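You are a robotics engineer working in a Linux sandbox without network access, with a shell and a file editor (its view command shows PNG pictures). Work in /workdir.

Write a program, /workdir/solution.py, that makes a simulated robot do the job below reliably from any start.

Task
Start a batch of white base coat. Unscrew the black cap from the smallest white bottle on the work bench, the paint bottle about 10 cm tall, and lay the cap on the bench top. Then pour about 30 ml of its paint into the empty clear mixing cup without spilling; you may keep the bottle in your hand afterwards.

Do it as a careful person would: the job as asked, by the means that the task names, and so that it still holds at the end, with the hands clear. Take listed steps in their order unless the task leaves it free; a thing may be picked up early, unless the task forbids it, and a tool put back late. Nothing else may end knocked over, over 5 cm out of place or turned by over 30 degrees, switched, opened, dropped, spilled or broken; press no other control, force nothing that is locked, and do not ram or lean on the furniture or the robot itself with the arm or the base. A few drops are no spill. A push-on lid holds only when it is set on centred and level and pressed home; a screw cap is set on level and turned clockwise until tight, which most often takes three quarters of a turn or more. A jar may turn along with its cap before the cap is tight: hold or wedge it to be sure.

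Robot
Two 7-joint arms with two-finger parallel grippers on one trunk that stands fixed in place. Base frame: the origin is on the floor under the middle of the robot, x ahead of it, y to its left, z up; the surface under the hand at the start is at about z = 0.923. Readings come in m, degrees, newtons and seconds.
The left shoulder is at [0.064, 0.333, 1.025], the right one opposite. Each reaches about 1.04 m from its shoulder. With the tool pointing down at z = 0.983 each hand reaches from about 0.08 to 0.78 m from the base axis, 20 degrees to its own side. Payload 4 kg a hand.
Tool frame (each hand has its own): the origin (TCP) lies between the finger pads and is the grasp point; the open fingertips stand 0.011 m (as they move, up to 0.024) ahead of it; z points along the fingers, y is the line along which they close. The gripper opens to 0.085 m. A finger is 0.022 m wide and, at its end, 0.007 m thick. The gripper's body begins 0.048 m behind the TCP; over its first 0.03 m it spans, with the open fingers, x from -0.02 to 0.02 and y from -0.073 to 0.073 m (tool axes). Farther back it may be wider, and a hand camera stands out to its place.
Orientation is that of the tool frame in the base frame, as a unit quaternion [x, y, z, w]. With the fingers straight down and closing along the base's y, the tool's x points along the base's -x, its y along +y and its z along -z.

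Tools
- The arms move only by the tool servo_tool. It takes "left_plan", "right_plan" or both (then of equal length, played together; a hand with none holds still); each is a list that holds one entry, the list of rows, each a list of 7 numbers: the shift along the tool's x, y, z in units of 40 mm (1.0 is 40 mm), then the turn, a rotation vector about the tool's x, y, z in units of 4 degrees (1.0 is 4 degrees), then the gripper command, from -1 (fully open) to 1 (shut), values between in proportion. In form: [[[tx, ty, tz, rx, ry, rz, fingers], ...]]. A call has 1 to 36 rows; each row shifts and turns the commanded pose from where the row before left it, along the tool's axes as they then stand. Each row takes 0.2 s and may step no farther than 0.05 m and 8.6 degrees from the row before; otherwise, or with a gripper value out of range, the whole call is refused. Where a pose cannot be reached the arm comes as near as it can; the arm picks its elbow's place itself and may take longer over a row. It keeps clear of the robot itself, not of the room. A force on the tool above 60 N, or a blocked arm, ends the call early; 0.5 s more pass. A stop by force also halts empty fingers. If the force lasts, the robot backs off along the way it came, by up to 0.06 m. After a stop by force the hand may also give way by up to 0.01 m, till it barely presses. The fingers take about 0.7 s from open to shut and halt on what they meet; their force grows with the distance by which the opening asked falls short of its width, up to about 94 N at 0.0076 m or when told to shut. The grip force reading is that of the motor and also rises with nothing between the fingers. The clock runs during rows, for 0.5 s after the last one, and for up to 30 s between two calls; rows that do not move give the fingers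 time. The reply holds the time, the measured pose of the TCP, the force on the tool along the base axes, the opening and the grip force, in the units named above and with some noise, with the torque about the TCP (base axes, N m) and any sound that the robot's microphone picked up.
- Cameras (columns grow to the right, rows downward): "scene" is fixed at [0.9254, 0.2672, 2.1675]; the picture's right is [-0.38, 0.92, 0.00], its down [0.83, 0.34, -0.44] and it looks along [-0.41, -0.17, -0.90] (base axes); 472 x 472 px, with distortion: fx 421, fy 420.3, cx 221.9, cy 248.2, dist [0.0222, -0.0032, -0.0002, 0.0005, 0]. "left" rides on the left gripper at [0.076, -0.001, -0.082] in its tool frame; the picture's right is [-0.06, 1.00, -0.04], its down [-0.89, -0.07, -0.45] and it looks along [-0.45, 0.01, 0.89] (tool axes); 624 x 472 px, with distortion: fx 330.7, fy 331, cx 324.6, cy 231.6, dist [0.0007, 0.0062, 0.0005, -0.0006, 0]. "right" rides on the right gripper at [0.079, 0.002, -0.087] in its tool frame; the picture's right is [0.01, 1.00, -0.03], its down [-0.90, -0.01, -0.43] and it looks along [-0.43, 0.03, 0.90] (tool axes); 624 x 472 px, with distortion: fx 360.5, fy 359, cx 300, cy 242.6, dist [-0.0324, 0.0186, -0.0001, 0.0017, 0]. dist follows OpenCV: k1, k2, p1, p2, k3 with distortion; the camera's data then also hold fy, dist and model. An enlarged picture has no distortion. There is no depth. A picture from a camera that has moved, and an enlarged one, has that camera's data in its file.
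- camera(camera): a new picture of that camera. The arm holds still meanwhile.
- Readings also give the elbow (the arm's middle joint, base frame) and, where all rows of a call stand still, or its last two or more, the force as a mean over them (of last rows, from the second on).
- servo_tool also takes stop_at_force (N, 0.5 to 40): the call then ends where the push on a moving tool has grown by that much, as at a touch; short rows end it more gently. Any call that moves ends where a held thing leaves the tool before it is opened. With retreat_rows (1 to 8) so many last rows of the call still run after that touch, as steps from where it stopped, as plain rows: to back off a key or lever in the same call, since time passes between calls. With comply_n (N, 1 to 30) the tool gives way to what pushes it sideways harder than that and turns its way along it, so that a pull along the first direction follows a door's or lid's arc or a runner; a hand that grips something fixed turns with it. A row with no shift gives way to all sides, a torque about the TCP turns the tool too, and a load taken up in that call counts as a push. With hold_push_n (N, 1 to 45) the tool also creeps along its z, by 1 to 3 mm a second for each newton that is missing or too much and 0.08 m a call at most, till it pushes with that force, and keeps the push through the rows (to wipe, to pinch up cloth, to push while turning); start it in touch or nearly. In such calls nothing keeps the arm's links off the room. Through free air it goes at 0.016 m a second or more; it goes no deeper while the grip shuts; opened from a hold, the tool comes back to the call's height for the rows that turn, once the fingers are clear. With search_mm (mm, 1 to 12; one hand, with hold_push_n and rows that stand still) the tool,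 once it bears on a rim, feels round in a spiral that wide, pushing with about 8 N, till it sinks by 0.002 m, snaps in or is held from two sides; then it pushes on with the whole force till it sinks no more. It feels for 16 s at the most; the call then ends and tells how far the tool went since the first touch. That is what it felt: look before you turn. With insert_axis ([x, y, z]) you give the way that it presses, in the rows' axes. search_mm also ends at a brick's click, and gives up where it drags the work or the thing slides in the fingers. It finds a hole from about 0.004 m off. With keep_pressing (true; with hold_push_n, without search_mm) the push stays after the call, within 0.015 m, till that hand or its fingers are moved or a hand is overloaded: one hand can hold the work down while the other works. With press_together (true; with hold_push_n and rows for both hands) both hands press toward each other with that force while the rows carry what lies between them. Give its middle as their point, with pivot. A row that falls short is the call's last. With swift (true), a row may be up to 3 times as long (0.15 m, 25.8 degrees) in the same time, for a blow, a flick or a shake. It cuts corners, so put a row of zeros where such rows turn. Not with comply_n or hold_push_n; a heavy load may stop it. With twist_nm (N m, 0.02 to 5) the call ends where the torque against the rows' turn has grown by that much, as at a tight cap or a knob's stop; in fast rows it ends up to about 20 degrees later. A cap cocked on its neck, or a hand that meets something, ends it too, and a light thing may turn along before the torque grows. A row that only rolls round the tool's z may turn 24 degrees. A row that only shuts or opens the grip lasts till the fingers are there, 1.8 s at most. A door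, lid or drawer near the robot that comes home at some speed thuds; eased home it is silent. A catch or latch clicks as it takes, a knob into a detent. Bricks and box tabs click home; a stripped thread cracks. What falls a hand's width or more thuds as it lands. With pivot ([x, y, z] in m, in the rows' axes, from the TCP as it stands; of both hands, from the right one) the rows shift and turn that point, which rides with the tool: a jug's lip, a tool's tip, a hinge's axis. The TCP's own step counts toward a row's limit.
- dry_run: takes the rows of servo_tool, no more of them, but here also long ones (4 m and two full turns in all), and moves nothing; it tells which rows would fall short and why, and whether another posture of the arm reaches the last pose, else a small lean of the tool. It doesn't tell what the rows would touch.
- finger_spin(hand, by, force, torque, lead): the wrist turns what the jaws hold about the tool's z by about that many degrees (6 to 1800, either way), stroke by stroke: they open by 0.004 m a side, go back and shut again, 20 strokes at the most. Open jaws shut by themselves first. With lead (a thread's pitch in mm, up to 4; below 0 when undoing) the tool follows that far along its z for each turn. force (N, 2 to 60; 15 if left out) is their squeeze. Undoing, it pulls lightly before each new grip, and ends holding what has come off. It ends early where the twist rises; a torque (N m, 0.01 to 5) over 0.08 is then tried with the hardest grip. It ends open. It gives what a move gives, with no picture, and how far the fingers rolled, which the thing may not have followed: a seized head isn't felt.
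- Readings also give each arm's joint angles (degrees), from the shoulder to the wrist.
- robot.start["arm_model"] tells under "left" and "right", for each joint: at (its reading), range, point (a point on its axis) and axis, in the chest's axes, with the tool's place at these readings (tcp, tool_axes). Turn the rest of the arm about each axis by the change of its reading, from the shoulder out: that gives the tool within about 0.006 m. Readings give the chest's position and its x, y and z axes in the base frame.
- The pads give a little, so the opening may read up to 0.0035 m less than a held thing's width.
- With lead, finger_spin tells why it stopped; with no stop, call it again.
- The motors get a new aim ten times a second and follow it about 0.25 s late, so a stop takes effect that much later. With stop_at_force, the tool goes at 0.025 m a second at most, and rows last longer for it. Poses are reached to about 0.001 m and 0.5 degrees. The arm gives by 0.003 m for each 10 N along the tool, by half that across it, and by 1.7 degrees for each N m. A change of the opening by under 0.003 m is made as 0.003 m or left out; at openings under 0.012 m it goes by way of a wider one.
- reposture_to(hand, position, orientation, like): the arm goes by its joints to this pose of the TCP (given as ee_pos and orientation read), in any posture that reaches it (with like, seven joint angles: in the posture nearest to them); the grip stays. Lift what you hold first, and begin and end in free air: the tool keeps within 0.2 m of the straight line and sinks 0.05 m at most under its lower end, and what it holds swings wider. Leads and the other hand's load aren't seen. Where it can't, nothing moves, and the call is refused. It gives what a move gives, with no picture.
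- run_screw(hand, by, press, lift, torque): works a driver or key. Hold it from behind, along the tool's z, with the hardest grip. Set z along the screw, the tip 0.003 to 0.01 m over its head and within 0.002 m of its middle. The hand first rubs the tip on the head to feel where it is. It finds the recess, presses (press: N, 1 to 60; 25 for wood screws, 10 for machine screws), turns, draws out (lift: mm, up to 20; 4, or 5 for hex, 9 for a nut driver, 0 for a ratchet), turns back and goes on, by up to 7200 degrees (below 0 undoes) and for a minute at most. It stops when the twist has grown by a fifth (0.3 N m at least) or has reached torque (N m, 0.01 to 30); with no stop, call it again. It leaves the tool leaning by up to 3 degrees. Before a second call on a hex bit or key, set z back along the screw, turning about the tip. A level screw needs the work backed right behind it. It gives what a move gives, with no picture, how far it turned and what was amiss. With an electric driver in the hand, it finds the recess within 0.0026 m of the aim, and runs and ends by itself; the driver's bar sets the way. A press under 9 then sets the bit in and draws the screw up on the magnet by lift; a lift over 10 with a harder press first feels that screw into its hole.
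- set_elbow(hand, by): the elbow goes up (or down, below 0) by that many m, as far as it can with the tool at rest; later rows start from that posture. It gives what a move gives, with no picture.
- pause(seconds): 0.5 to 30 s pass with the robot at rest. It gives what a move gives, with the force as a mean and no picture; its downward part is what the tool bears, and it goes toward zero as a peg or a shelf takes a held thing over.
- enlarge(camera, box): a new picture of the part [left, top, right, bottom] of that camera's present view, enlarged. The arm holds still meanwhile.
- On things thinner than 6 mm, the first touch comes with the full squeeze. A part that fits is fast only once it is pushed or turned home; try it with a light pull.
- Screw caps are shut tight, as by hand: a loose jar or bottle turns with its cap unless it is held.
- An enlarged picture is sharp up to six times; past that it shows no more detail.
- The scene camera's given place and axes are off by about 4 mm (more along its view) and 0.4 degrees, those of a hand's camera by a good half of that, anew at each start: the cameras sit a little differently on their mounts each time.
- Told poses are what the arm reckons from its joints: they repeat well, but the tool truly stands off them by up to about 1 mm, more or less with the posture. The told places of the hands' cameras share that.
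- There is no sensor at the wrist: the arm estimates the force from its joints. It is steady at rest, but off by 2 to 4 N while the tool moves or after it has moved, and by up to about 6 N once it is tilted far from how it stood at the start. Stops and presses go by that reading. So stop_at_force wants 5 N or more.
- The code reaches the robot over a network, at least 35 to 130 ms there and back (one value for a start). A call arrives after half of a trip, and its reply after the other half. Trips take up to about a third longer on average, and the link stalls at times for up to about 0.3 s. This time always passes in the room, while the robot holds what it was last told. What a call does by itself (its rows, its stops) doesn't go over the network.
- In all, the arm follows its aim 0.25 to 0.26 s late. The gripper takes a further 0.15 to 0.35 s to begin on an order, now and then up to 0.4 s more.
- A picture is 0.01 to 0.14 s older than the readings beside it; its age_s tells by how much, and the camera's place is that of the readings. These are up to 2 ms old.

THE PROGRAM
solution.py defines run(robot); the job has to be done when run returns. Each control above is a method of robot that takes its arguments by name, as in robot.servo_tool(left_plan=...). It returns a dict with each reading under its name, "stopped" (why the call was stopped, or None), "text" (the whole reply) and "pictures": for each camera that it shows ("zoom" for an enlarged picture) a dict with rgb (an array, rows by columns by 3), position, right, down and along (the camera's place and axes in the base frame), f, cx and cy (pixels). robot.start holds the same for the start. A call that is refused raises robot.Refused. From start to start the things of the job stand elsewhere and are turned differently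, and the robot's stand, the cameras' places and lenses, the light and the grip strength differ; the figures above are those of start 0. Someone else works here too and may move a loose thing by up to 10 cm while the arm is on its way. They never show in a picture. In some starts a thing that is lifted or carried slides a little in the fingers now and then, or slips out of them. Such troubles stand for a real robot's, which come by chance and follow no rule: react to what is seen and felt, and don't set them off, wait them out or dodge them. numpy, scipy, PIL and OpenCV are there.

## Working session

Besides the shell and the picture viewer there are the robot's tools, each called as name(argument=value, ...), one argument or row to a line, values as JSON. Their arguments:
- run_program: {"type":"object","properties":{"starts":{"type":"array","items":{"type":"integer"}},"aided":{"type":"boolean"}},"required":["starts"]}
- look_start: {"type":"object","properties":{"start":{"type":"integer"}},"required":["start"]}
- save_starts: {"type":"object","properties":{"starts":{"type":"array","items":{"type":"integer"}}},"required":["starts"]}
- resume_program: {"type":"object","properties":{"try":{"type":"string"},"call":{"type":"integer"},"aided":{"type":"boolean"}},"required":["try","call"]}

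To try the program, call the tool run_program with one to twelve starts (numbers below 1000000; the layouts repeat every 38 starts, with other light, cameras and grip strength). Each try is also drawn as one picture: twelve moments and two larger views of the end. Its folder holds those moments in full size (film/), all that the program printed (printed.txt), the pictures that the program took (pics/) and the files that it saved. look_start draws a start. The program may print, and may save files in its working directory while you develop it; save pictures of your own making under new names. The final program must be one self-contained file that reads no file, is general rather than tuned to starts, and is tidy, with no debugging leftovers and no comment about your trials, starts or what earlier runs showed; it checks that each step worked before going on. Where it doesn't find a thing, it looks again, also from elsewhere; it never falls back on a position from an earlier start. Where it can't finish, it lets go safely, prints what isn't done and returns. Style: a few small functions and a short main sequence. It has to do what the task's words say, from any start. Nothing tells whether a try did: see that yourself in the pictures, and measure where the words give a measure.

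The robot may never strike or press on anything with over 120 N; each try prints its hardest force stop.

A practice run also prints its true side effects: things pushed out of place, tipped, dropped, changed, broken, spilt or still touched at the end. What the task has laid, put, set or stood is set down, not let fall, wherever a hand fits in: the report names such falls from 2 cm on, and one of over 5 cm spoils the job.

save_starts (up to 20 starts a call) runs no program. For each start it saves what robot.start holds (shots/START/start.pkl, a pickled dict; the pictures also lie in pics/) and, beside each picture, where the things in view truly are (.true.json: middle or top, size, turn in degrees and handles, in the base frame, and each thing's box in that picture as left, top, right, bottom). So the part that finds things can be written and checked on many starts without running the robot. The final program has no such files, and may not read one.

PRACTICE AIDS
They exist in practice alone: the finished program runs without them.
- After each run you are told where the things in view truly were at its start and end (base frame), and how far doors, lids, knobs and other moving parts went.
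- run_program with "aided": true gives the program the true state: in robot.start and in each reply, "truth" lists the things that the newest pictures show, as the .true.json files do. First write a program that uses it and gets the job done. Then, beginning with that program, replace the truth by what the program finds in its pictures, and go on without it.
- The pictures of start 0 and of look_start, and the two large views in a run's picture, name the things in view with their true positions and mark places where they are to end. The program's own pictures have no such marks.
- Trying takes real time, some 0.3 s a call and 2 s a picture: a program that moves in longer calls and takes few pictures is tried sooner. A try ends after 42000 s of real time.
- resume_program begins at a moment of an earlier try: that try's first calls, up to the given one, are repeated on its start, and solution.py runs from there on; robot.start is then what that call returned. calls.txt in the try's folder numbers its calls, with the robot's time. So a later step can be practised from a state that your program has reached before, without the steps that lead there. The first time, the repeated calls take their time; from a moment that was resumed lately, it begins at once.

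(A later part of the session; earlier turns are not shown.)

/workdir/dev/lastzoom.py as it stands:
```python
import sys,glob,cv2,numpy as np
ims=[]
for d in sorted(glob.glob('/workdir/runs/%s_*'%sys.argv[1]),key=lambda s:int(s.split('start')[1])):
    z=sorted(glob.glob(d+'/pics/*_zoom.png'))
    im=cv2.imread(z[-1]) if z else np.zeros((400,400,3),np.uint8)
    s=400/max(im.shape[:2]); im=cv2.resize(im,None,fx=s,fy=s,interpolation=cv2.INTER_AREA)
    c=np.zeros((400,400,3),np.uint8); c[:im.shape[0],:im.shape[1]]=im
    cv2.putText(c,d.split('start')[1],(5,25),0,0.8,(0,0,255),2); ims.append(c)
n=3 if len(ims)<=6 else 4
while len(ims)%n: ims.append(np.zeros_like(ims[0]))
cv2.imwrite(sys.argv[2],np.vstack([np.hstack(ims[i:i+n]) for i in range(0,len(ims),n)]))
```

View /workdir/dev/z036.png

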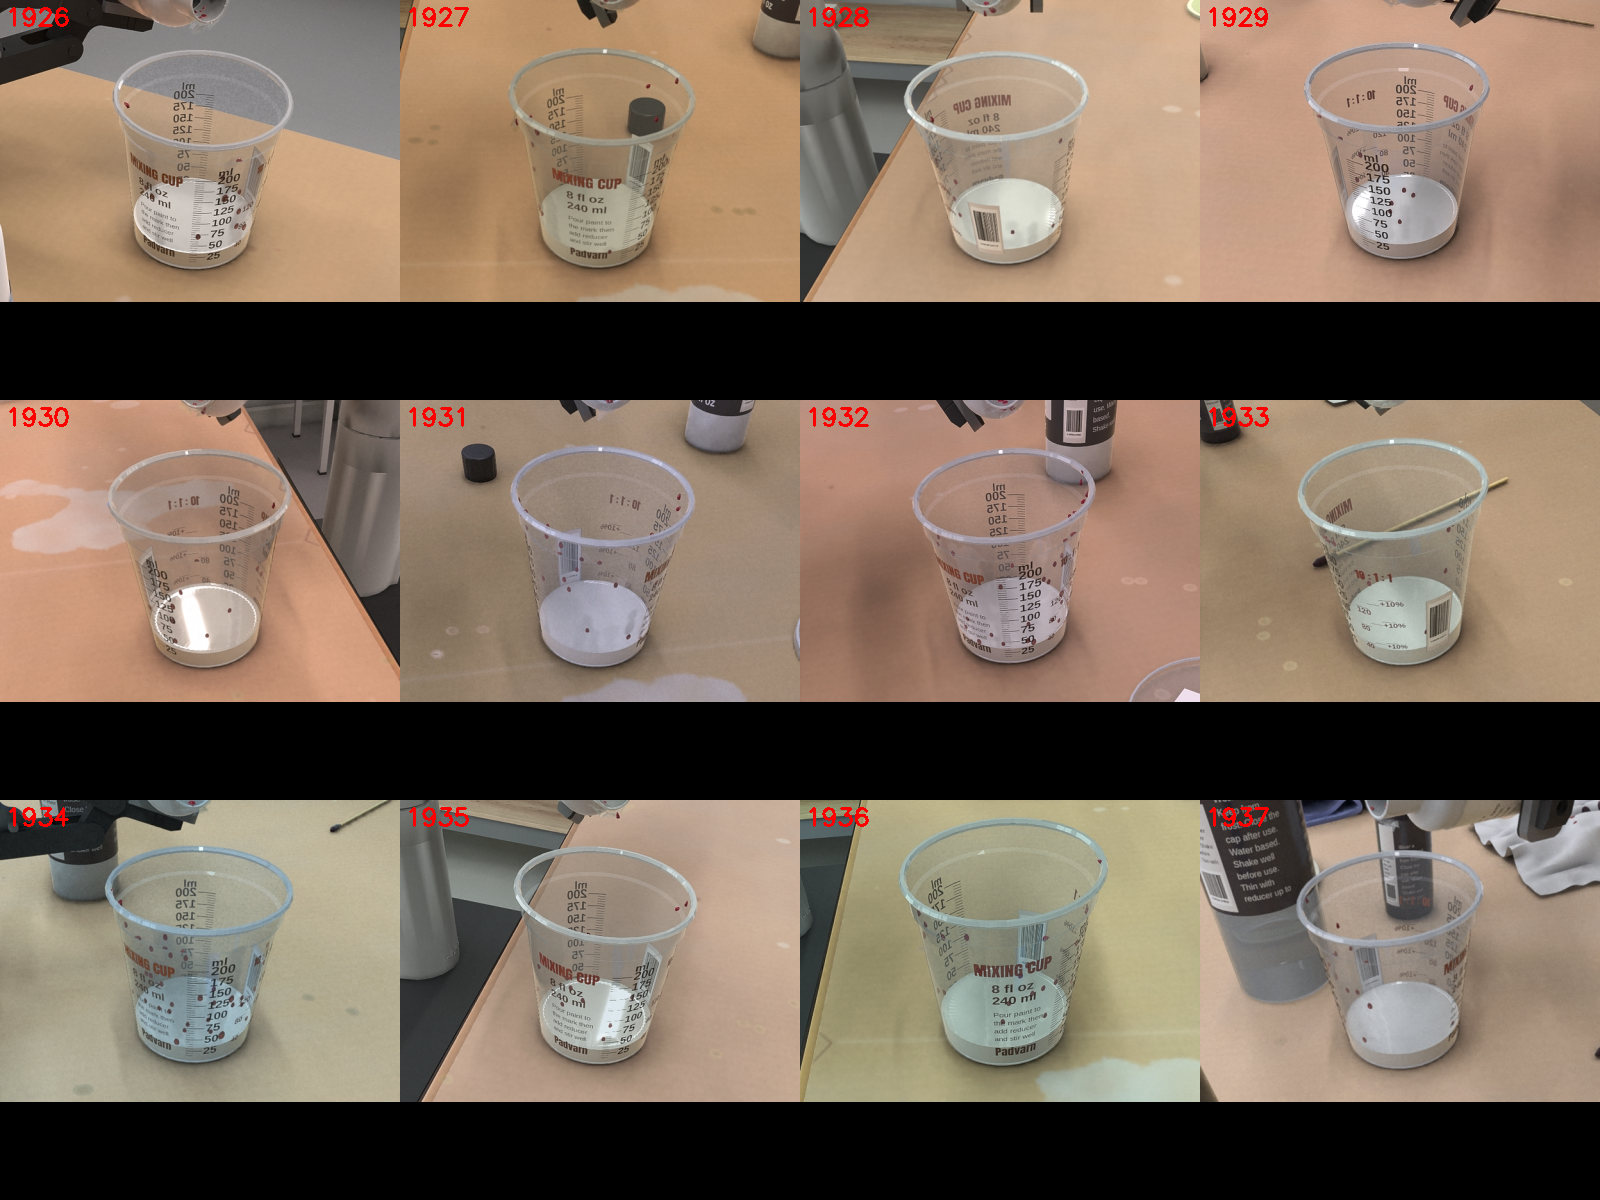

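View /workdir/runs/036_start1929/film.png

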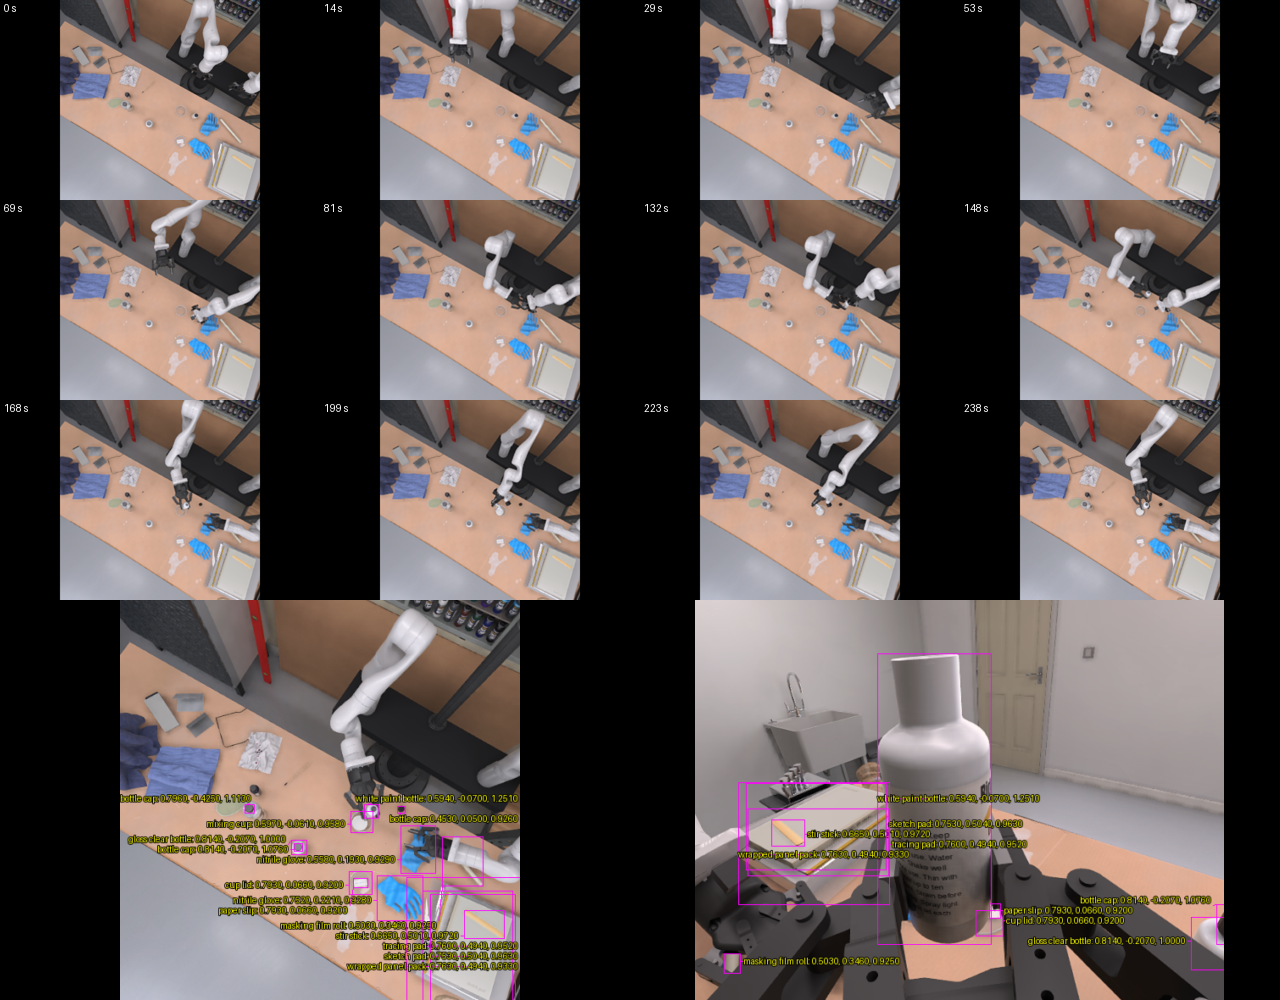

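run_program(
  starts=[1900,1901,1902,1903,1904,1905,1906,1907,1908,1909,1910,1924],
)

```text
start 1900: the program ran to its end; ended at 245 s after 124 calls; force stops 0; side effects: none; picture: runs/037_start1900/film.png
truly, at the start (base frame, m): white paint bottle middle [0.422, -0.179, 0.971], turned -167.0 degrees; work bench top top [0.569, 0.144, 0.923], turned -90.0 degrees; mixing cup middle [0.388, -0.031, 0.964], turned -59.0 degrees; bottle cap middle [0.422, -0.179, 1.015], turned -167.0 degrees; bottle cap middle [0.544, 0.173, 1.082], turned -120.0 degrees; gloss clear bottle middle [0.544, 0.173, 1.006], turned -120.0 degrees; paper slip middle [0.525, -0.116, 0.926], its own corners [[0.497, -0.105, 0.925], [0.53, -0.144, 0.925], [0.552, -0.126, 0.925], [0.519, -0.087, 0.925]], 100% lying open; cup lid middle [0.525, -0.116, 0.926], turned -90.0 degrees; nitrile glove middle [0.557, -0.273, 0.933]; tracing pad middle [0.531, -0.544, 0.961], turned -81.0 degrees; sketch pad middle [0.538, -0.556, 0.972], turned -83.0 degrees; plastic bag middle [0.305, -0.621, 0.956]; wrapped panel pack middle [0.529, -0.544, 0.94], turned -84.0 degrees; bottle cap middle [0.537, 0.387, 1.119], turned -74.0 degrees; stir stick middle [0.626, -0.558, 0.982], turned -93.0 degrees
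truly, at the end (base frame, m): white paint bottle middle [0.389, -0.024, 1.255], turned -105.0 degrees; work bench top top [0.569, 0.144, 0.923], turned -90.0 degrees; mixing cup middle [0.388, -0.031, 0.964], turned -59.0 degrees; paper slip middle [0.525, -0.116, 0.926], its own corners [[0.497, -0.105, 0.925], [0.53, -0.144, 0.925], [0.552, -0.126, 0.925], [0.519, -0.087, 0.925]], 100% lying open; cup lid middle [0.525, -0.116, 0.926], turned -90.0 degrees; nitrile glove middle [0.557, -0.273, 0.933]; bottle cap middle [0.544, 0.173, 1.082], turned -120.0 degrees; bottle cap middle [0.301, 0.079, 0.931], turned 130.0 degrees; gloss clear bottle middle [0.544, 0.173, 1.006], turned -120.0 degrees; tracing pad middle [0.531, -0.544, 0.961], turned -81.0 degrees; sketch pad middle [0.538, -0.556, 0.972], turned -83.0 degrees; wrapped panel pack middle [0.529, -0.544, 0.94], turned -84.0 degrees; nitrile glove middle [0.751, -0.256, 0.934]; plastic bag middle [0.305, -0.621, 0.956]; stir stick middle [0.626, -0.558, 0.982], turned -93.0 degrees; bottle cap middle [0.537, 0.387, 1.119], turned -74.0 degrees
Done: the cap lies on the bench and the cup holds 29 ml.

start 1901: the program ran to its end; ended at 277 s after 159 calls; force stops 0; side effects: none; picture: runs/037_start1901/film.png
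truly, at the start (base frame, m): white paint bottle middle [0.433, 0.042, 0.971], turned -40.0 degrees; work bench top top [0.648, -0.088, 0.923], turned 94.0 degrees; mixing cup middle [0.817, -0.081, 0.964], turned -95.0 degrees; bottle cap middle [0.433, 0.042, 1.015], turned -40.0 degrees; cotton swab middle [0.416, -0.185, 0.925], turned 165.0 degrees; nitrile glove middle [0.44, 0.299, 0.934]; bottle cap middle [0.681, -0.092, 1.082], turned 108.0 degrees; bottle cap middle [0.697, -0.304, 1.119], turned 58.0 degrees; masking film roll middle [0.384, 0.451, 0.933], turned 162.0 degrees; bottle cap middle [0.618, -0.374, 1.015], turned 78.0 degrees; gloss clear bottle middle [0.681, -0.092, 1.006], turned 108.0 degrees; candy paint bottle middle [0.618, -0.374, 0.971], turned 78.0 degrees; reducer bottle middle [0.697, -0.304, 1.024], turned 58.0 degrees; paper towel middle [0.457, -0.47, 0.934], its own corners [[0.562, -0.516, 0.93], [0.517, -0.382, 0.927], [0.351, -0.418, 0.924], [0.401, -0.562, 0.923]], 82% lying open; nitrile glove middle [0.633, 0.328, 0.934]; paper slip middle [0.675, 0.173, 0.926], its own corners [[0.703, 0.164, 0.925], [0.668, 0.202, 0.925], [0.647, 0.182, 0.925], [0.683, 0.145, 0.925]], 100% lying open
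truly, at the end (base frame, m): white paint bottle middle [0.825, -0.073, 1.248], turned -33.0 degrees; work bench top top [0.648, -0.088, 0.923], turned 94.0 degrees; mixing cup middle [0.817, -0.081, 0.964], turned -95.0 degrees; bottle cap middle [0.697, -0.304, 1.119], turned 58.0 degrees; bottle cap middle [0.618, -0.374, 1.015], turned 78.0 degrees; reducer bottle middle [0.697, -0.304, 1.024], turned 58.0 degrees; candy paint bottle middle [0.618, -0.374, 0.971], turned 78.0 degrees; bottle cap middle [0.681, -0.092, 1.082], turned 108.0 degrees; gloss clear bottle middle [0.681, -0.092, 1.006], turned 108.0 degrees; sanding pad middle [0.673, -0.456, 0.925], turned 176.0 degrees; cotton swab middle [0.416, -0.185, 0.925], turned 165.0 degrees; paper towel middle [0.457, -0.47, 0.934], its own corners [[0.562, -0.516, 0.93], [0.517, -0.382, 0.927], [0.351, -0.418, 0.924], [0.401, -0.562, 0.923]], 82% lying open; right glasses arm middle [0.461, -0.569, 0.929], turned to -0.0 degrees (shut 84.0, open 0.0); bottle cap middle [0.361, -0.04, 0.931], turned -159.0 degrees; reading glasses middle [0.476, -0.658, 0.938], turned 52.0 degrees; paper slip middle [0.675, 0.173, 0.926], its own corners [[0.703, 0.164, 0.925], [0.668, 0.202, 0.925], [0.647, 0.182, 0.925], [0.683, 0.145, 0.925]], 100% lying open
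truly, parts that move: right glasses arm turns from 84 (shut) to 0 (open) degrees: -0 at the start, -0 to -0 on the way, -0 at the end
Looking again: the right hand has lost what it held.
Done: the cap lies on the bench and the cup holds 29 ml.

start 1902: the program ran to its end; ended at 249 s after 124 calls; force stops 0; side effects: none; picture: runs/037_start1902/film.png
truly, at the start (base frame, m): white paint bottle middle [0.636, 0.061, 0.969], turned 167.0 degrees; work bench top top [0.699, 0.153, 0.92], turned -93.0 degrees; mixing cup middle [0.808, -0.044, 0.961], turned 149.0 degrees; bottle cap middle [0.656, 0.165, 1.079], turned -100.0 degrees; bottle cap middle [0.636, 0.061, 1.012], turned 167.0 degrees; gloss clear bottle middle [0.656, 0.165, 1.003], turned -100.0 degrees; bottle cap middle [0.669, 0.384, 1.116], turned -103.0 degrees; paper slip middle [0.641, -0.103, 0.923], its own corners [[0.615, -0.091, 0.922], [0.646, -0.132, 0.922], [0.668, -0.115, 0.922], [0.637, -0.074, 0.922]], 100% lying open; cup lid middle [0.641, -0.103, 0.923], turned -93.0 degrees; nitrile glove middle [0.665, -0.262, 0.931]; reducer bottle middle [0.669, 0.384, 1.022], turned -103.0 degrees
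truly, at the end (base frame, m): white paint bottle middle [0.808, -0.052, 1.253], turned 40.0 degrees; work bench top top [0.699, 0.153, 0.92], turned -93.0 degrees; mixing cup middle [0.808, -0.044, 0.961], turned 149.0 degrees; gloss clear bottle middle [0.656, 0.165, 1.003], turned -100.0 degrees; bottle cap middle [0.656, 0.165, 1.079], turned -100.0 degrees; paper slip middle [0.641, -0.103, 0.923], its own corners [[0.615, -0.091, 0.922], [0.646, -0.132, 0.922], [0.668, -0.115, 0.922], [0.637, -0.074, 0.922]], 100% lying open; cup lid middle [0.641, -0.103, 0.923], turned -93.0 degrees; nitrile glove middle [0.665, -0.262, 0.931]; reducer bottle middle [0.669, 0.384, 1.022], turned -103.0 degrees; nitrile glove middle [0.86, -0.255, 0.932]; bottle cap middle [0.669, 0.384, 1.116], turned -103.0 degrees; bottle cap middle [0.76, 0.417, 1.012], turned -118.0 degrees; candy paint bottle middle [0.76, 0.417, 0.969], turned -118.0 degrees; cotton swab middle [0.946, 0.313, 0.922], turned -25.0 degrees
Done: the cap lies on the bench and the cup holds 30 ml.

start 1903: the program ran to its end; ended at 264 s after 133 calls; force stops 0; side effects: none; picture: runs/037_start1903/film.png
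truly, at the start (base frame, m): white paint bottle middle [0.405, 0.021, 0.966], turned 15.0 degrees; work bench top top [0.552, 0.131, 0.917], turned -89.0 degrees; mixing cup middle [0.396, 0.212, 0.959], turned -10.0 degrees; bottle cap middle [0.405, 0.021, 1.009], turned 15.0 degrees; bottle cap middle [0.52, 0.141, 1.076], turned -31.0 degrees; bottle cap middle [0.514, 0.361, 1.113], turned -123.0 degrees; gloss clear bottle middle [0.52, 0.141, 1.0], turned -31.0 degrees; paper slip middle [0.514, -0.129, 0.92], its own corners [[0.486, -0.119, 0.92], [0.52, -0.158, 0.92], [0.541, -0.139, 0.92], [0.507, -0.1, 0.92]], 100% lying open; reducer bottle middle [0.514, 0.361, 1.019], turned -123.0 degrees; cup lid middle [0.514, -0.129, 0.921], turned -89.0 degrees; nitrile glove middle [0.55, -0.285, 0.928]; bottle cap middle [0.588, 0.403, 1.009], turned -60.0 degrees; candy paint bottle middle [0.588, 0.403, 0.966], turned -60.0 degrees
truly, at the end (base frame, m): white paint bottle middle [0.4, 0.203, 1.25], turned 3.0 degrees; work bench top top [0.552, 0.131, 0.917], turned -89.0 degrees; mixing cup middle [0.396, 0.212, 0.959], turned -10.0 degrees; bottle cap middle [0.52, 0.141, 1.076], turned -31.0 degrees; reducer bottle middle [0.514, 0.361, 1.019], turned -123.0 degrees; bottle cap middle [0.514, 0.361, 1.113], turned -123.0 degrees; gloss clear bottle middle [0.52, 0.141, 1.0], turned -31.0 degrees; bottle cap middle [0.588, 0.403, 1.009], turned -60.0 degrees; sanding pad middle [0.547, 0.507, 0.919], turned -69.0 degrees; candy paint bottle middle [0.588, 0.403, 0.966], turned -60.0 degrees; bottle cap middle [0.478, 0.0, 0.926], turned -17.0 degrees; light towel middle [0.506, 0.724, 0.924], its own corners [[0.347, 0.799, 0.919], [0.49, 0.58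, 0.919], [0.679, 0.655, 0.919], [0.552, 0.873, 0.929]], 52% lying open; cotton swab middle [0.704, 0.231, 0.919], turned 4.0 degrees
Done: the cap lies on the bench and the cup holds 30 ml.

start 1904: the program ran to its end; ended at 284 s after 153 calls; force stops 0; side effects: none; picture: runs/037_start1904/film.png
truly, at the start (base frame, m): white paint bottle middle [0.73, -0.064, 0.974], turned -25.0 degrees; work bench top top [0.584, 0.114, 0.926], turned -95.0 degrees; mixing cup middle [0.389, -0.029, 0.967], turned 23.0 degrees; bottle cap middle [0.555, 0.146, 1.084], turned -138.0 degrees; gloss clear bottle middle [0.555, 0.146, 1.008], turned -138.0 degrees; bottle cap middle [0.569, 0.341, 1.121], turned -143.0 degrees; paper slip middle [0.519, -0.141, 0.929], its own corners [[0.492, -0.127, 0.928], [0.522, -0.17, 0.928], [0.545, -0.154, 0.928], [0.515, -0.111, 0.928]], 100% lying open; cup lid middle [0.519, -0.141, 0.929], turned -95.0 degrees; reducer bottle middle [0.569, 0.341, 1.027], turned -143.0 degrees; nitrile glove middle [0.538, -0.3, 0.936]
truly, at the end (base frame, m): white paint bottle middle [0.375, 0.042, 1.257], turned -12.0 degrees; work bench top top [0.584, 0.114, 0.926], turned -95.0 degrees; mixing cup middle [0.371, 0.032, 0.967], turned 23.0 degrees; paper slip middle [0.519, -0.141, 0.929], its own corners [[0.492, -0.127, 0.928], [0.522, -0.17, 0.928], [0.545, -0.154, 0.928], [0.515, -0.111, 0.928]], 100% lying open; cup lid middle [0.519, -0.141, 0.929], turned -95.0 degrees; nitrile glove middle [0.538, -0.3, 0.936]; bottle cap middle [0.555, 0.146, 1.084], turned -138.0 degrees; bottle cap middle [0.3, 0.08, 0.934], turned -150.0 degrees; gloss clear bottle middle [0.555, 0.146, 1.008], turned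 -138.0 degrees; bottle cap middle [0.569, 0.341, 1.121], turned -143.0 degrees; nitrile glove middle [0.734, -0.299, 0.937]; reducer bottle middle [0.569, 0.341, 1.027], turned -143.0 degrees; tracing pad middle [0.491, -0.575, 0.964], turned -87.0 degrees; wrapped panel pack middle [0.489, -0.568, 0.943], turned -89.0 degrees; sketch pad middle [0.497, -0.585, 0.974], turned -89.0 degrees
Looking again: the cup is no longer where it was seen.
Done: the cap lies on the bench and the cup holds 29 ml.

start 1905: the program ran to its end; ended at 261 s after 133 calls; force stops 0; side effects: none; picture: runs/037_start1905/film.png
truly, at the start (base frame, m): white paint bottle middle [0.406, -0.134, 0.961], turned -167.0 degrees; mixing cup middle [0.689, 0.113, 0.954], turned 3.0 degrees; bottle cap middle [0.523, 0.16, 1.072], turned -118.0 degrees; bottle cap middle [0.406, -0.134, 1.005], turned -167.0 degrees; gloss clear bottle middle [0.523, 0.16, 0.996], turned -118.0 degrees; nitrile glove middle [0.536, -0.268, 0.923]; bottle cap middle [0.522, 0.374, 1.109], turned -101.0 degrees; paper slip middle [0.503, -0.111, 0.916], its own corners [[0.476, -0.101, 0.915], [0.509, -0.14, 0.915], [0.53, -0.122, 0.915], [0.497, -0.083, 0.915]], 100% lying open; cup lid middle [0.503, -0.111, 0.916], turned -90.0 degrees; reducer bottle middle [0.522, 0.374, 1.014], turned -101.0 degrees; tracing pad middle [0.512, -0.541, 0.95], turned -81.0 degrees; sketch pad middle [0.519, -0.552, 0.961], turned -83.0 degrees; wrapped panel pack middle [0.509, -0.54, 0.93], turned -84.0 degrees; stir stick middle [0.599, -0.554, 0.97], turned -93.0 degrees; plastic bag middle [0.286, -0.618, 0.946]; bottle cap middle [0.583, 0.421, 1.005], turned -156.0 degrees
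truly, at the end (base frame, m): white paint bottle middle [0.694, 0.122, 1.247], turned -115.0 degrees; work bench top top [0.546, 0.148, 0.913], turned -90.0 degrees; mixing cup middle [0.689, 0.113, 0.954], turned 3.0 degrees; paper slip middle [0.503, -0.111, 0.916], its own corners [[0.476, -0.101, 0.915], [0.509, -0.14, 0.915], [0.53, -0.122, 0.915], [0.497, -0.083, 0.915]], 100% lying open; cup lid middle [0.503, -0.111, 0.916], turned -90.0 degrees; nitrile glove middle [0.73, -0.251, 0.924]; bottle cap middle [0.523, 0.16, 1.072], turned -118.0 degrees; nitrile glove middle [0.536, -0.268, 0.923]; gloss clear bottle middle [0.523, 0.16, 0.996], turned -118.0 degrees; bottle cap middle [0.361, -0.039, 0.921], turned 62.0 degrees; cotton swab middle [0.698, 0.235, 0.914], turned 11.0 degrees; masking film roll middle [0.777, -0.407, 0.922], turned -22.0 degrees; reducer bottle middle [0.522, 0.374, 1.014], turned -101.0 degrees; bottle cap middle [0.583, 0.421, 1.005], turned -156.0 degrees; candy paint bottle middle [0.583, 0.421, 0.961], turned -156.0 degrees
Done: the cap lies on the bench and the cup holds 30 ml.

start 1906: the program ran to its end; ended at 245 s after 136 calls; force stops 0; side effects: none; picture: runs/037_start1906/film.png
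truly, at the start (base frame, m): white paint bottle middle [0.412, -0.071, 0.967], turned 129.0 degrees; work bench top top [0.566, 0.147, 0.919], turned -91.0 degrees; mixing cup middle [0.359, 0.098, 0.96], turned -101.0 degrees; bottle cap middle [0.535, 0.163, 1.078], turned -90.0 degrees; bottle cap middle [0.412, -0.071, 1.011], turned 129.0 degrees; gloss clear bottle middle [0.535, 0.163, 1.002], turned -90.0 degrees; bottle cap middle [0.529, 0.371, 1.115], turned -29.0 degrees; paper slip middle [0.517, -0.112, 0.922], its own corners [[0.49, -0.1, 0.921], [0.522, -0.141, 0.921], [0.544, -0.123, 0.921], [0.511, -0.083, 0.921]], 100% lying open; cup lid middle [0.517, -0.112, 0.922], turned -91.0 degrees; reducer bottle middle [0.529, 0.371, 1.02], turned -29.0 degrees; nitrile glove middle [0.546, -0.269, 0.93]; bottle cap middle [0.62, 0.432, 1.011], turned -68.0 degrees
truly, at the end (base frame, m): white paint bottle middle [0.361, 0.106, 1.252], turned 148.0 degrees; work bench top top [0.566, 0.147, 0.919], turned -91.0 degrees; mixing cup middle [0.359, 0.098, 0.96], turned -101.0 degrees; bottle cap middle [0.345, -0.048, 0.927], turned -15.0 degrees; paper slip middle [0.517, -0.112, 0.922], its own corners [[0.49, -0.1, 0.921], [0.522, -0.141, 0.921], [0.544, -0.123, 0.921], [0.511, -0.083, 0.921]], 100% lying open; cup lid middle [0.517, -0.112, 0.922], turned -91.0 degrees; bottle cap middle [0.535, 0.163, 1.078], turned -90.0 degrees; nitrile glove middle [0.546, -0.269, 0.93]; gloss clear bottle middle [0.535, 0.163, 1.002], turned -90.0 degrees; bottle cap middle [0.529, 0.371, 1.115], turned -29.0 degrees; reducer bottle middle [0.529, 0.371, 1.02], turned -29.0 degrees; nitrile glove middle [0.741, -0.257, 0.93]
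Done: the cap lies on the bench and the cup holds 30 ml.

start 1907: the program ran to its end; ended at 248 s after 130 calls; force stops 0; side effects: none; picture: runs/037_start1907/film.png
truly, at the start (base frame, m): white paint bottle middle [0.728, -0.154, 0.961], turned -44.0 degrees; work bench top top [0.581, 0.148, 0.912], turned -91.0 degrees; mixing cup middle [0.717, 0.099, 0.953], turned 75.0 degrees; bottle cap middle [0.535, 0.177, 1.071], turned -109.0 degrees; gloss clear bottle middle [0.535, 0.177, 0.995], turned -109.0 degrees; bottle cap middle [0.554, 0.386, 1.108], turned -134.0 degrees; paper slip middle [0.533, -0.111, 0.915], its own corners [[0.506, -0.099, 0.914], [0.539, -0.14, 0.914], [0.561, -0.122, 0.914], [0.528, -0.082, 0.914]], 100% lying open; cup lid middle [0.533, -0.111, 0.915], turned -91.0 degrees; nitrile glove middle [0.564, -0.268, 0.923]; reducer bottle middle [0.554, 0.386, 1.014], turned -134.0 degrees
truly, at the end (base frame, m): white paint bottle middle [0.719, 0.108, 1.247], turned -6.0 degrees; work bench top top [0.581, 0.148, 0.912], turned -91.0 degrees; mixing cup middle [0.717, 0.099, 0.953], turned 75.0 degrees; paper slip middle [0.533, -0.111, 0.915], its own corners [[0.506, -0.099, 0.914], [0.539, -0.14, 0.914], [0.561, -0.122, 0.914], [0.528, -0.082, 0.914]], 100% lying open; cup lid middle [0.533, -0.111, 0.915], turned -91.0 degrees; nitrile glove middle [0.759, -0.254, 0.924]; nitrile glove middle [0.564, -0.268, 0.923]; bottle cap middle [0.535, 0.177, 1.071], turned -109.0 degrees; gloss clear bottle middle [0.535, 0.177, 0.995], turned -109.0 degrees; bottle cap middle [0.363, -0.045, 0.921], turned -160.0 degrees; masking film roll middle [0.802, -0.411, 0.921], turned -23.0 degrees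; cotton swab middle [0.812, 0.305, 0.914], turned -39.0 degrees; reducer bottle middle [0.554, 0.386, 1.014], turned -134.0 degrees; candy paint bottle middle [0.623, 0.42, 0.961], turned -128.0 degrees
Done: the cap lies on the bench and the cup holds 30 ml.

start 1908: the program ran to its end; ended at 257 s after 130 calls; force stops 0; side effects: none; picture: runs/037_start1908/film.png
truly, at the start (base frame, m): white paint bottle middle [0.744, -0.212, 0.978], turned -164.0 degrees; work bench top top [0.55, 0.103, 0.929], turned -91.0 degrees; mixing cup middle [0.382, -0.095, 0.97], turned 42.0 degrees; bottle cap middle [0.515, 0.112, 1.088], turned -75.0 degrees; gloss clear bottle middle [0.515, 0.112, 1.012], turned -75.0 degrees; paper slip middle [0.504, -0.156, 0.932], its own corners [[0.476, -0.145, 0.931], [0.509, -0.185, 0.931], [0.531, -0.167, 0.931], [0.498, -0.127, 0.931]], 100% lying open; cup lid middle [0.504, -0.156, 0.933], turned -91.0 degrees; bottle cap middle [0.514, 0.336, 1.125], turned -124.0 degrees; nitrile glove middle [0.535, -0.313, 0.94]; reducer bottle middle [0.514, 0.336, 1.031], turned -124.0 degrees
truly, at the end (base frame, m): white paint bottle middle [0.392, -0.097, 1.265], turned -162.0 degrees; work bench top top [0.55, 0.103, 0.929], turned -91.0 degrees; mixing cup middle [0.382, -0.095, 0.97], turned 42.0 degrees; bottle cap middle [0.515, 0.112, 1.088], turned -75.0 degrees; bottle cap middle [0.514, 0.336, 1.125], turned -124.0 degrees; gloss clear bottle middle [0.515, 0.112, 1.012], turned -75.0 degrees; reducer bottle middle [0.514, 0.336, 1.031], turned -124.0 degrees; bottle cap middle [0.455, -0.01, 0.938], turned -150.0 degrees; paper slip middle [0.504, -0.156, 0.932], its own corners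 [[0.476, -0.145, 0.931], [0.509, -0.185, 0.931], [0.531, -0.167, 0.931], [0.498, -0.127, 0.931]], 100% lying open; bottle cap middle [0.595, 0.369, 1.021], turned -126.0 degrees; cup lid middle [0.504, -0.156, 0.933], turned -91.0 degrees; candy paint bottle middle [0.595, 0.369, 0.978], turned -126.0 degrees; sanding pad middle [0.489, 0.491, 0.931], turned -24.0 degrees; nitrile glove middle [0.535, -0.313, 0.94]
Done: the cap lies on the bench and the cup holds 30 ml.

start 1909: the program ran to its end; ended at 240 s after 130 calls; force stops 0; side effects: none; picture: runs/037_start1909/film.png
truly, at the start (base frame, m): white paint bottle middle [0.416, -0.096, 0.974], turned -45.0 degrees; work bench top top [0.57, 0.159, 0.925], turned -87.0 degrees; mixing cup middle [0.298, 0.012, 0.966], turned -9.0 degrees; bottle cap middle [0.543, 0.174, 1.084], turned -47.0 degrees; bottle cap middle [0.416, -0.096, 1.017], turned -45.0 degrees; gloss clear bottle middle [0.543, 0.174, 1.008], turned -47.0 degrees; bottle cap middle [0.53, 0.401, 1.121], turned -57.0 degrees; paper slip middle [0.541, -0.102, 0.928], its own corners [[0.513, -0.093, 0.927], [0.548, -0.131, 0.927], [0.569, -0.111, 0.927], [0.533, -0.074, 0.927]], 100% lying open; cup lid middle [0.541, -0.102, 0.928], turned -87.0 degrees; nitrile glove middle [0.582, -0.257, 0.936]; reducer bottle middle [0.53, 0.401, 1.027], turned -57.0 degrees
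truly, at the end (base frame, m): white paint bottle middle [0.3, 0.023, 1.259], turned -34.0 degrees; work bench top top [0.57, 0.159, 0.925], turned -87.0 degrees; mixing cup middle [0.298, 0.012, 0.966], turned -9.0 degrees; bottle cap middle [0.401, -0.019, 0.934], turned 129.0 degrees; paper slip middle [0.541, -0.102, 0.928], its own corners [[0.513, -0.093, 0.927], [0.548, -0.131, 0.927], [0.569, -0.111, 0.927], [0.533, -0.074, 0.927]], 100% lying open; cup lid middle [0.541, -0.102, 0.928], turned -87.0 degrees; nitrile glove middle [0.582, -0.257, 0.936]; bottle cap middle [0.543, 0.174, 1.084], turned -47.0 degrees; gloss clear bottle middle [0.543, 0.174, 1.008], turned -47.0 degrees; tracing pad middle [0.572, -0.535, 0.959], turned -79.0 degrees; plastic bag middle [0.352, -0.62, 0.959]; wrapped panel pack middle [0.57, -0.53, 0.941], turned -81.0 degrees
Done: the cap lies on the bench and the cup holds 29 ml.

start 1910: the program ran to its end; ended at 250 s after 130 calls; force stops 0; side effects: none; picture: runs/037_start1910/film.png
truly, at the start (base frame, m): white paint bottle middle [0.402, -0.209, 0.96], turned 111.0 degrees; work bench top top [0.603, 0.113, 0.912], turned -94.0 degrees; mixing cup middle [0.676, 0.098, 0.953], turned -124.0 degrees; bottle cap middle [0.402, -0.209, 1.004], turned 111.0 degrees; bottle cap middle [0.576, 0.145, 1.071], turned -81.0 degrees; gloss clear bottle middle [0.576, 0.145, 0.995], turned -81.0 degrees; nitrile glove middle [0.567, -0.302, 0.923]; paper slip middle [0.544, -0.144, 0.915], its own corners [[0.517, -0.131, 0.914], [0.548, -0.173, 0.914], [0.571, -0.156, 0.914], [0.54, -0.115, 0.914]], 100% lying open; cup lid middle [0.544, -0.144, 0.915], turned -94.0 degrees; bottle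 cap middle [0.573, 0.346, 1.108], turned -46.0 degrees; reducer bottle middle [0.573, 0.346, 1.013], turned -46.0 degrees; tracing pad middle [0.525, -0.576, 0.949], turned -86.0 degrees; sketch pad middle [0.532, -0.586, 0.96], turned -87.0 degrees; wrapped panel pack middle [0.524, -0.572, 0.929], turned -88.0 degrees
truly, at the end (base frame, m): white paint bottle middle [0.685, 0.092, 1.246], turned 110.0 degrees; work bench top top [0.603, 0.113, 0.912], turned -94.0 degrees; mixing cup middle [0.676, 0.098, 0.953], turned -124.0 degrees; bottle cap middle [0.663, 0.381, 1.004], turned -165.0 degrees; bottle cap middle [0.573, 0.346, 1.108], turned -46.0 degrees; candy paint bottle middle [0.663, 0.381, 0.96], turned -165.0 degrees; reducer bottle middle [0.573, 0.346, 1.013], turned -46.0 degrees; bottle cap middle [0.576, 0.145, 1.071], turned -81.0 degrees; sanding pad middle [0.62, 0.474, 0.914], turned -27.0 degrees; paper towel middle [0.84, 0.468, 0.923], its own corners [[0.741, 0.527, 0.919], [0.77, 0.388, 0.916], [0.938, 0.403, 0.912], [0.906, 0.552, 0.912]], 82% lying open; gloss clear bottle middle [0.576, 0.145, 0.995], turned -81.0 degrees; right glasses arm middle [0.848, 0.566, 0.918], turned to -0.0 degrees (shut 84.0, open 0.0); cotton swab middle [0.839, 0.189, 0.914], turned 7.0 degrees; reading glasses middle [0.844, 0.657, 0.927], turned -136.0 degrees; light towel middle [0.605, 0.707, 0.919], its own corners [[0.452, 0.795, 0.914], [0.577, 0.565, 0.914], [0.772, 0.625, 0.914], [0.662, 0.852, 0.924]], 52% lying open; paper slip middle [0.544, -0.144, 0.915], its own corners [[0.517, -0.131, 0.914], [0.548, -0.173, 0.914], [0.571, -0.156, 0.914], [0.54, -0.115, 0.914]], 100% lying open
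truly, parts that move: right glasses arm turns from 84 (shut) to 0 (open) degrees: -0 at the start, -0 to -0 on the way, -0 at the end; left glasses arm turns from 86 (shut) to 0 (open) degrees: -0 at the start, -0 to -0 on the way, -0 at the end
Done: the cap lies on the bench and the cup holds 29 ml.

start 1924: the program ran to its end; ended at 263 s after 130 calls; force stops 0; side effects: none; picture: runs/037_start1924/film.png
truly, at the start (base frame, m): white paint bottle middle [0.424, 0.132, 0.972], turned -67.0 degrees; work bench top top [0.606, -0.06, 0.924], turned 83.0 degrees; mixing cup middle [0.752, -0.11, 0.965], turned 120.0 degrees; bottle cap middle [0.424, 0.132, 1.016], turned -67.0 degrees; bottle cap middle [0.626, -0.083, 1.083], turned 53.0 degrees; cotton swab middle [0.4, -0.131, 0.926], turned -157.0 degrees; bottle cap middle [0.598, -0.282, 1.12], turned 76.0 degrees; gloss clear bottle middle [0.626, -0.083, 1.007], turned 53.0 degrees; bottle cap middle [0.538, -0.328, 1.016], turned 97.0 degrees; nitrile glove middle [0.47, 0.358, 0.935]; reducer bottle middle [0.598, -0.282, 1.025], turned 76.0 degrees; candy paint bottle middle [0.538, -0.328, 0.972], turned 97.0 degrees; paper towel middle [0.351, -0.402, 0.935], its own corners [[0.446, -0.466, 0.931], [0.425, -0.326, 0.928], [0.256, -0.332, 0.925], [0.28, -0.482, 0.924]], 82% lying open
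truly, at the end (base frame, m): white paint bottle middle [0.751, -0.122, 1.246], turned -122.0 degrees; work bench top top [0.606, -0.06, 0.924], turned 83.0 degrees; mixing cup middle [0.752, -0.11, 0.965], turned 120.0 degrees; cup lid middle [0.68, 0.193, 0.927], turned 83.0 degrees; gloss clear bottle middle [0.626, -0.083, 1.007], turned 53.0 degrees; bottle cap middle [0.626, -0.083, 1.083], turned 53.0 degrees; bottle cap middle [0.598, -0.282, 1.12], turned 76.0 degrees; nitrile glove middle [0.665, 0.353, 0.935]; reducer bottle middle [0.598, -0.282, 1.025], turned 76.0 degrees; bottle cap middle [0.379, 0.06, 0.932], turned -109.0 degrees; bottle cap middle [0.538, -0.328, 1.016], turned 97.0 degrees; nitrile glove middle [0.47, 0.358, 0.935]; cotton swab middle [0.4, -0.131, 0.926], turned -157.0 degrees; candy paint bottle middle [0.538, -0.328, 0.972], turned 97.0 degrees
truly, parts that move: right glasses arm turns from 84 (shut) to 0 (open) degrees: -0 at the start, -0 to -0 on the way, -0 at the end
Done: the cap lies on the bench and the cup holds 31 ml.
```

```bash
cd /workdir && python3 dev/lastzoom.py 037 dev/z037.png; ls runs/037_start1901 runs/037_start1901/pics | tr '\n' ' '; echo; sed -n 55,125p runs/037_start1901/calls.txt | cut -c1-200
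```

```text
runs/037_start1901: calls.txt film film.png pics printed.txt solution.py  runs/037_start1901/pics: 000_left.json 000_left.png 000_right.json 000_right.png 000_scene.json 000_scene.png 010_left.json 010_left.png 012_left.json 012_left.png 015_left.json 015_left.png 017_left.json 017_left.png 019_left.json 019_left.png 022_left.json 022_left.png 024_left.json 024_left.png 026_right.json 026_right.png 029_right.json 029_right.png 031_right.json 031_right.png 034_right.json 034_right.png 036_right.json 036_right.png 038_right.json 038_right.png 041_right.json 041_right.png 048_right.json 048_right.png 051_right.json 051_right.png 058_left.json 058_left.png 065_left.json 065_left.png 091_right.json 091_right.png 093_right.json 093_right.png 096_right.json 096_right.png 098_right.json 098_right.png 100_right.json 100_right.png 102_right.json 102_right.png 105_right.json 105_right.png 108_right.json 108_right.png 119_right.json 119_right.png 127_right.json 127_right.png 128_zoom.json 128_zoom.png 129_zoom.json 129_zoom.png 135_zoom.json 135_zoom.png 138_zoom.json 138_zoom.png 141_zoom.json 141_zoom.png 145_zoom.json 145_zoom.png 148_zoom.json 148_zoom.png 151_zoom.json 151_zoom.png 155_zoom.json 155_zoom.png 158_zoom.json 158_zoom.png 161_zoom.json 161_zoom.png 164_zoom.json 164_zoom.png 168_zoom.json 168_zoom.png 171_zoom.json 171_zoom.png 174_zoom.json 174_zoom.png 178_zoom.json 178_zoom.png 181_zoom.json 181_zoom.png 184_zoom.json 184_zoom.png 
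55 92.3 s servo_tool
56 94.4 s servo_tool
57 123.6 s finger_spin
58 124.6 s servo_tool
59 126.4 s servo_tool
60 131.4 s servo_tool
61 135.1 s servo_tool
62 136.3 s servo_tool
63 139.1 s servo_tool
64 139.2 s dry_run
65 141.2 s servo_tool
66 143.2 s servo_tool
67 145.6 s servo_tool
68 148.7 s servo_tool
69 149.7 s servo_tool
70 150.8 s servo_tool
71 153.5 s reposture_to
72 154.3 s servo_tool
73 154.4 s camera
74 155.7 s servo_tool
75 155.8 s camera
76 157.1 s servo_tool
77 157.2 s camera
78 158.4 s servo_tool
79 158.6 s camera
80 159.8 s servo_tool
81 159.9 s camera
82 161.4 s servo_tool
83 161.5 s camera
84 161.9 s dry_run
85 164.3 s servo_tool
86 164.3 s camera
87 165.7 s servo_tool
88 165.8 s camera
89 166.9 s servo_tool
90 169.0 s servo_tool
91 171.0 s servo_tool
92 171.8 s servo_tool
93 171.8 s dry_run
94 174.2 s servo_tool
95 177.2 s servo_tool
96 178.6 s servo_tool
97 179.8 s servo_tool
98 179.9 s camera
99 184.1 s servo_tool
100 185.4 s servo_tool
101 185.6 s dry_run
102 185.7 s dry_run
103 188.8 s servo_tool
104 196.0 s servo_tool
105 196.2 s camera
106 196.2 s enlarge
107 196.4 s enlarge
108 204.3 s servo_tool
109 205.5 s servo_tool
110 206.6 s servo_tool
111 208.6 s pause
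112 208.7 s enlarge
113 209.7 s servo_tool
114 211.8 s pause
115 211.9 s enlarge
116 212.9 s servo_tool
117 215.0 s pause
118 215.1 s enlarge
119 215.9 s servo_tool
120 218.1 s pause
121 218.2 s enlarge
122 219.2 s servo_tool
123 221.3 s pause
124 221.4 s enlarge
125 222.5 s servo_tool
```

View /workdir/runs/037_start1902/film.png

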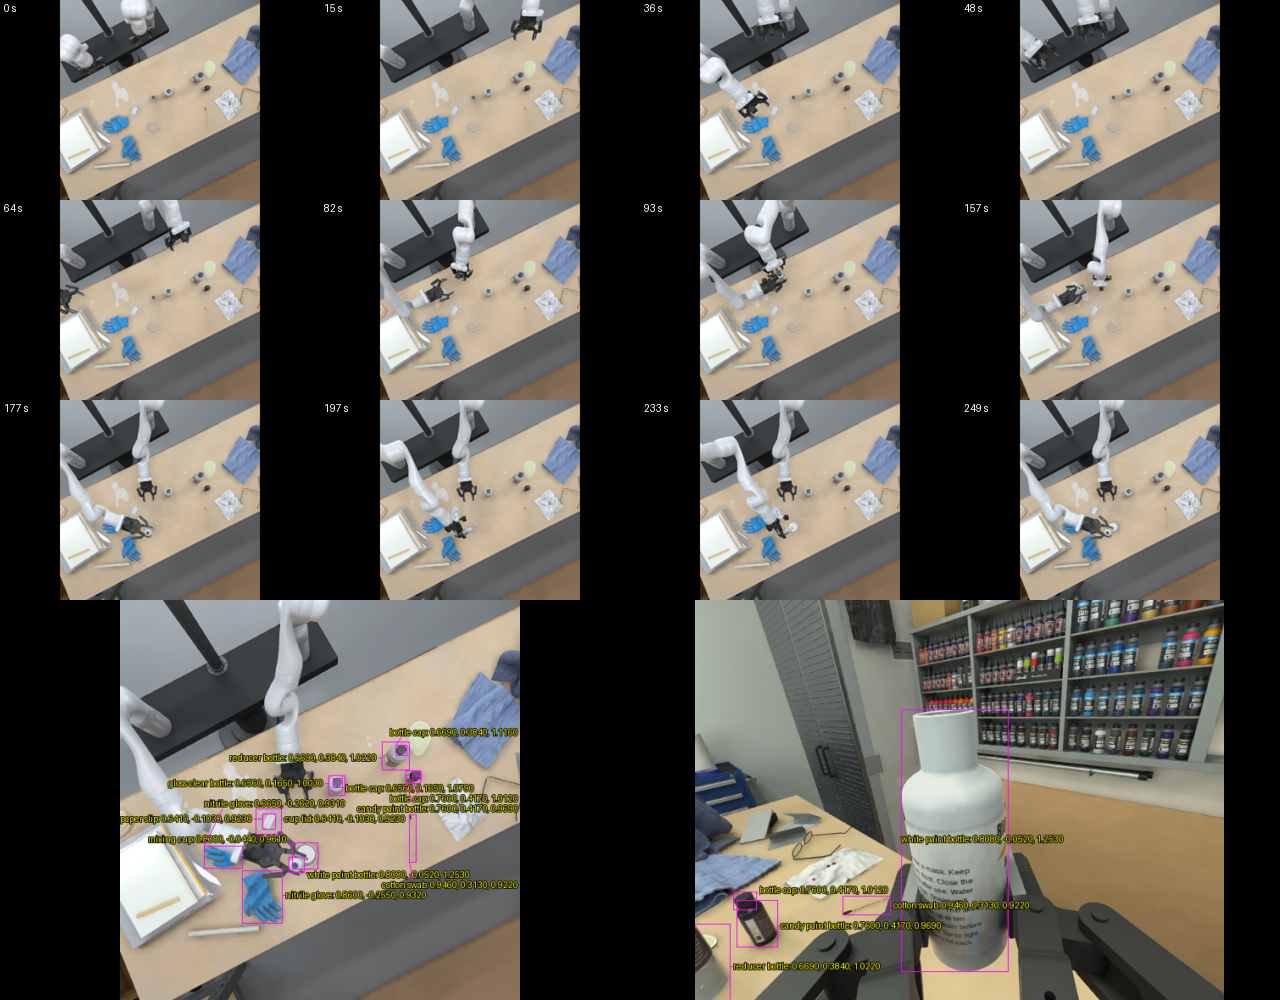

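```bash
cd /workdir && ls runs/037_start1902/pics/*left.png | tail -4; python3 - <<'E'
import cv2,glob,numpy as np
a=sorted(glob.glob('runs/037_start1902/pics/*left.png'))[-2:]
b=['runs/037_start1901/pics/%s_right.png'%k for k in ('091','105','108','119')]
ims=[]
for f in a+b:
    im=cv2.imread(f); cv2.putText(im,f.split('start')[1],(5,25),0,0.7,(0,0,255),2); ims.append(cv2.resize(im,(520,393)))
cv2.imwrite('dev/m037.png',np.vstack([np.hstack(ims[:3]),np.hstack(ims[3:])]))
E
```

```text
runs/037_start1902/pics/048_left.png
runs/037_start1902/pics/051_left.png
runs/037_start1902/pics/086_left.png
runs/037_start1902/pics/095_left.png
```

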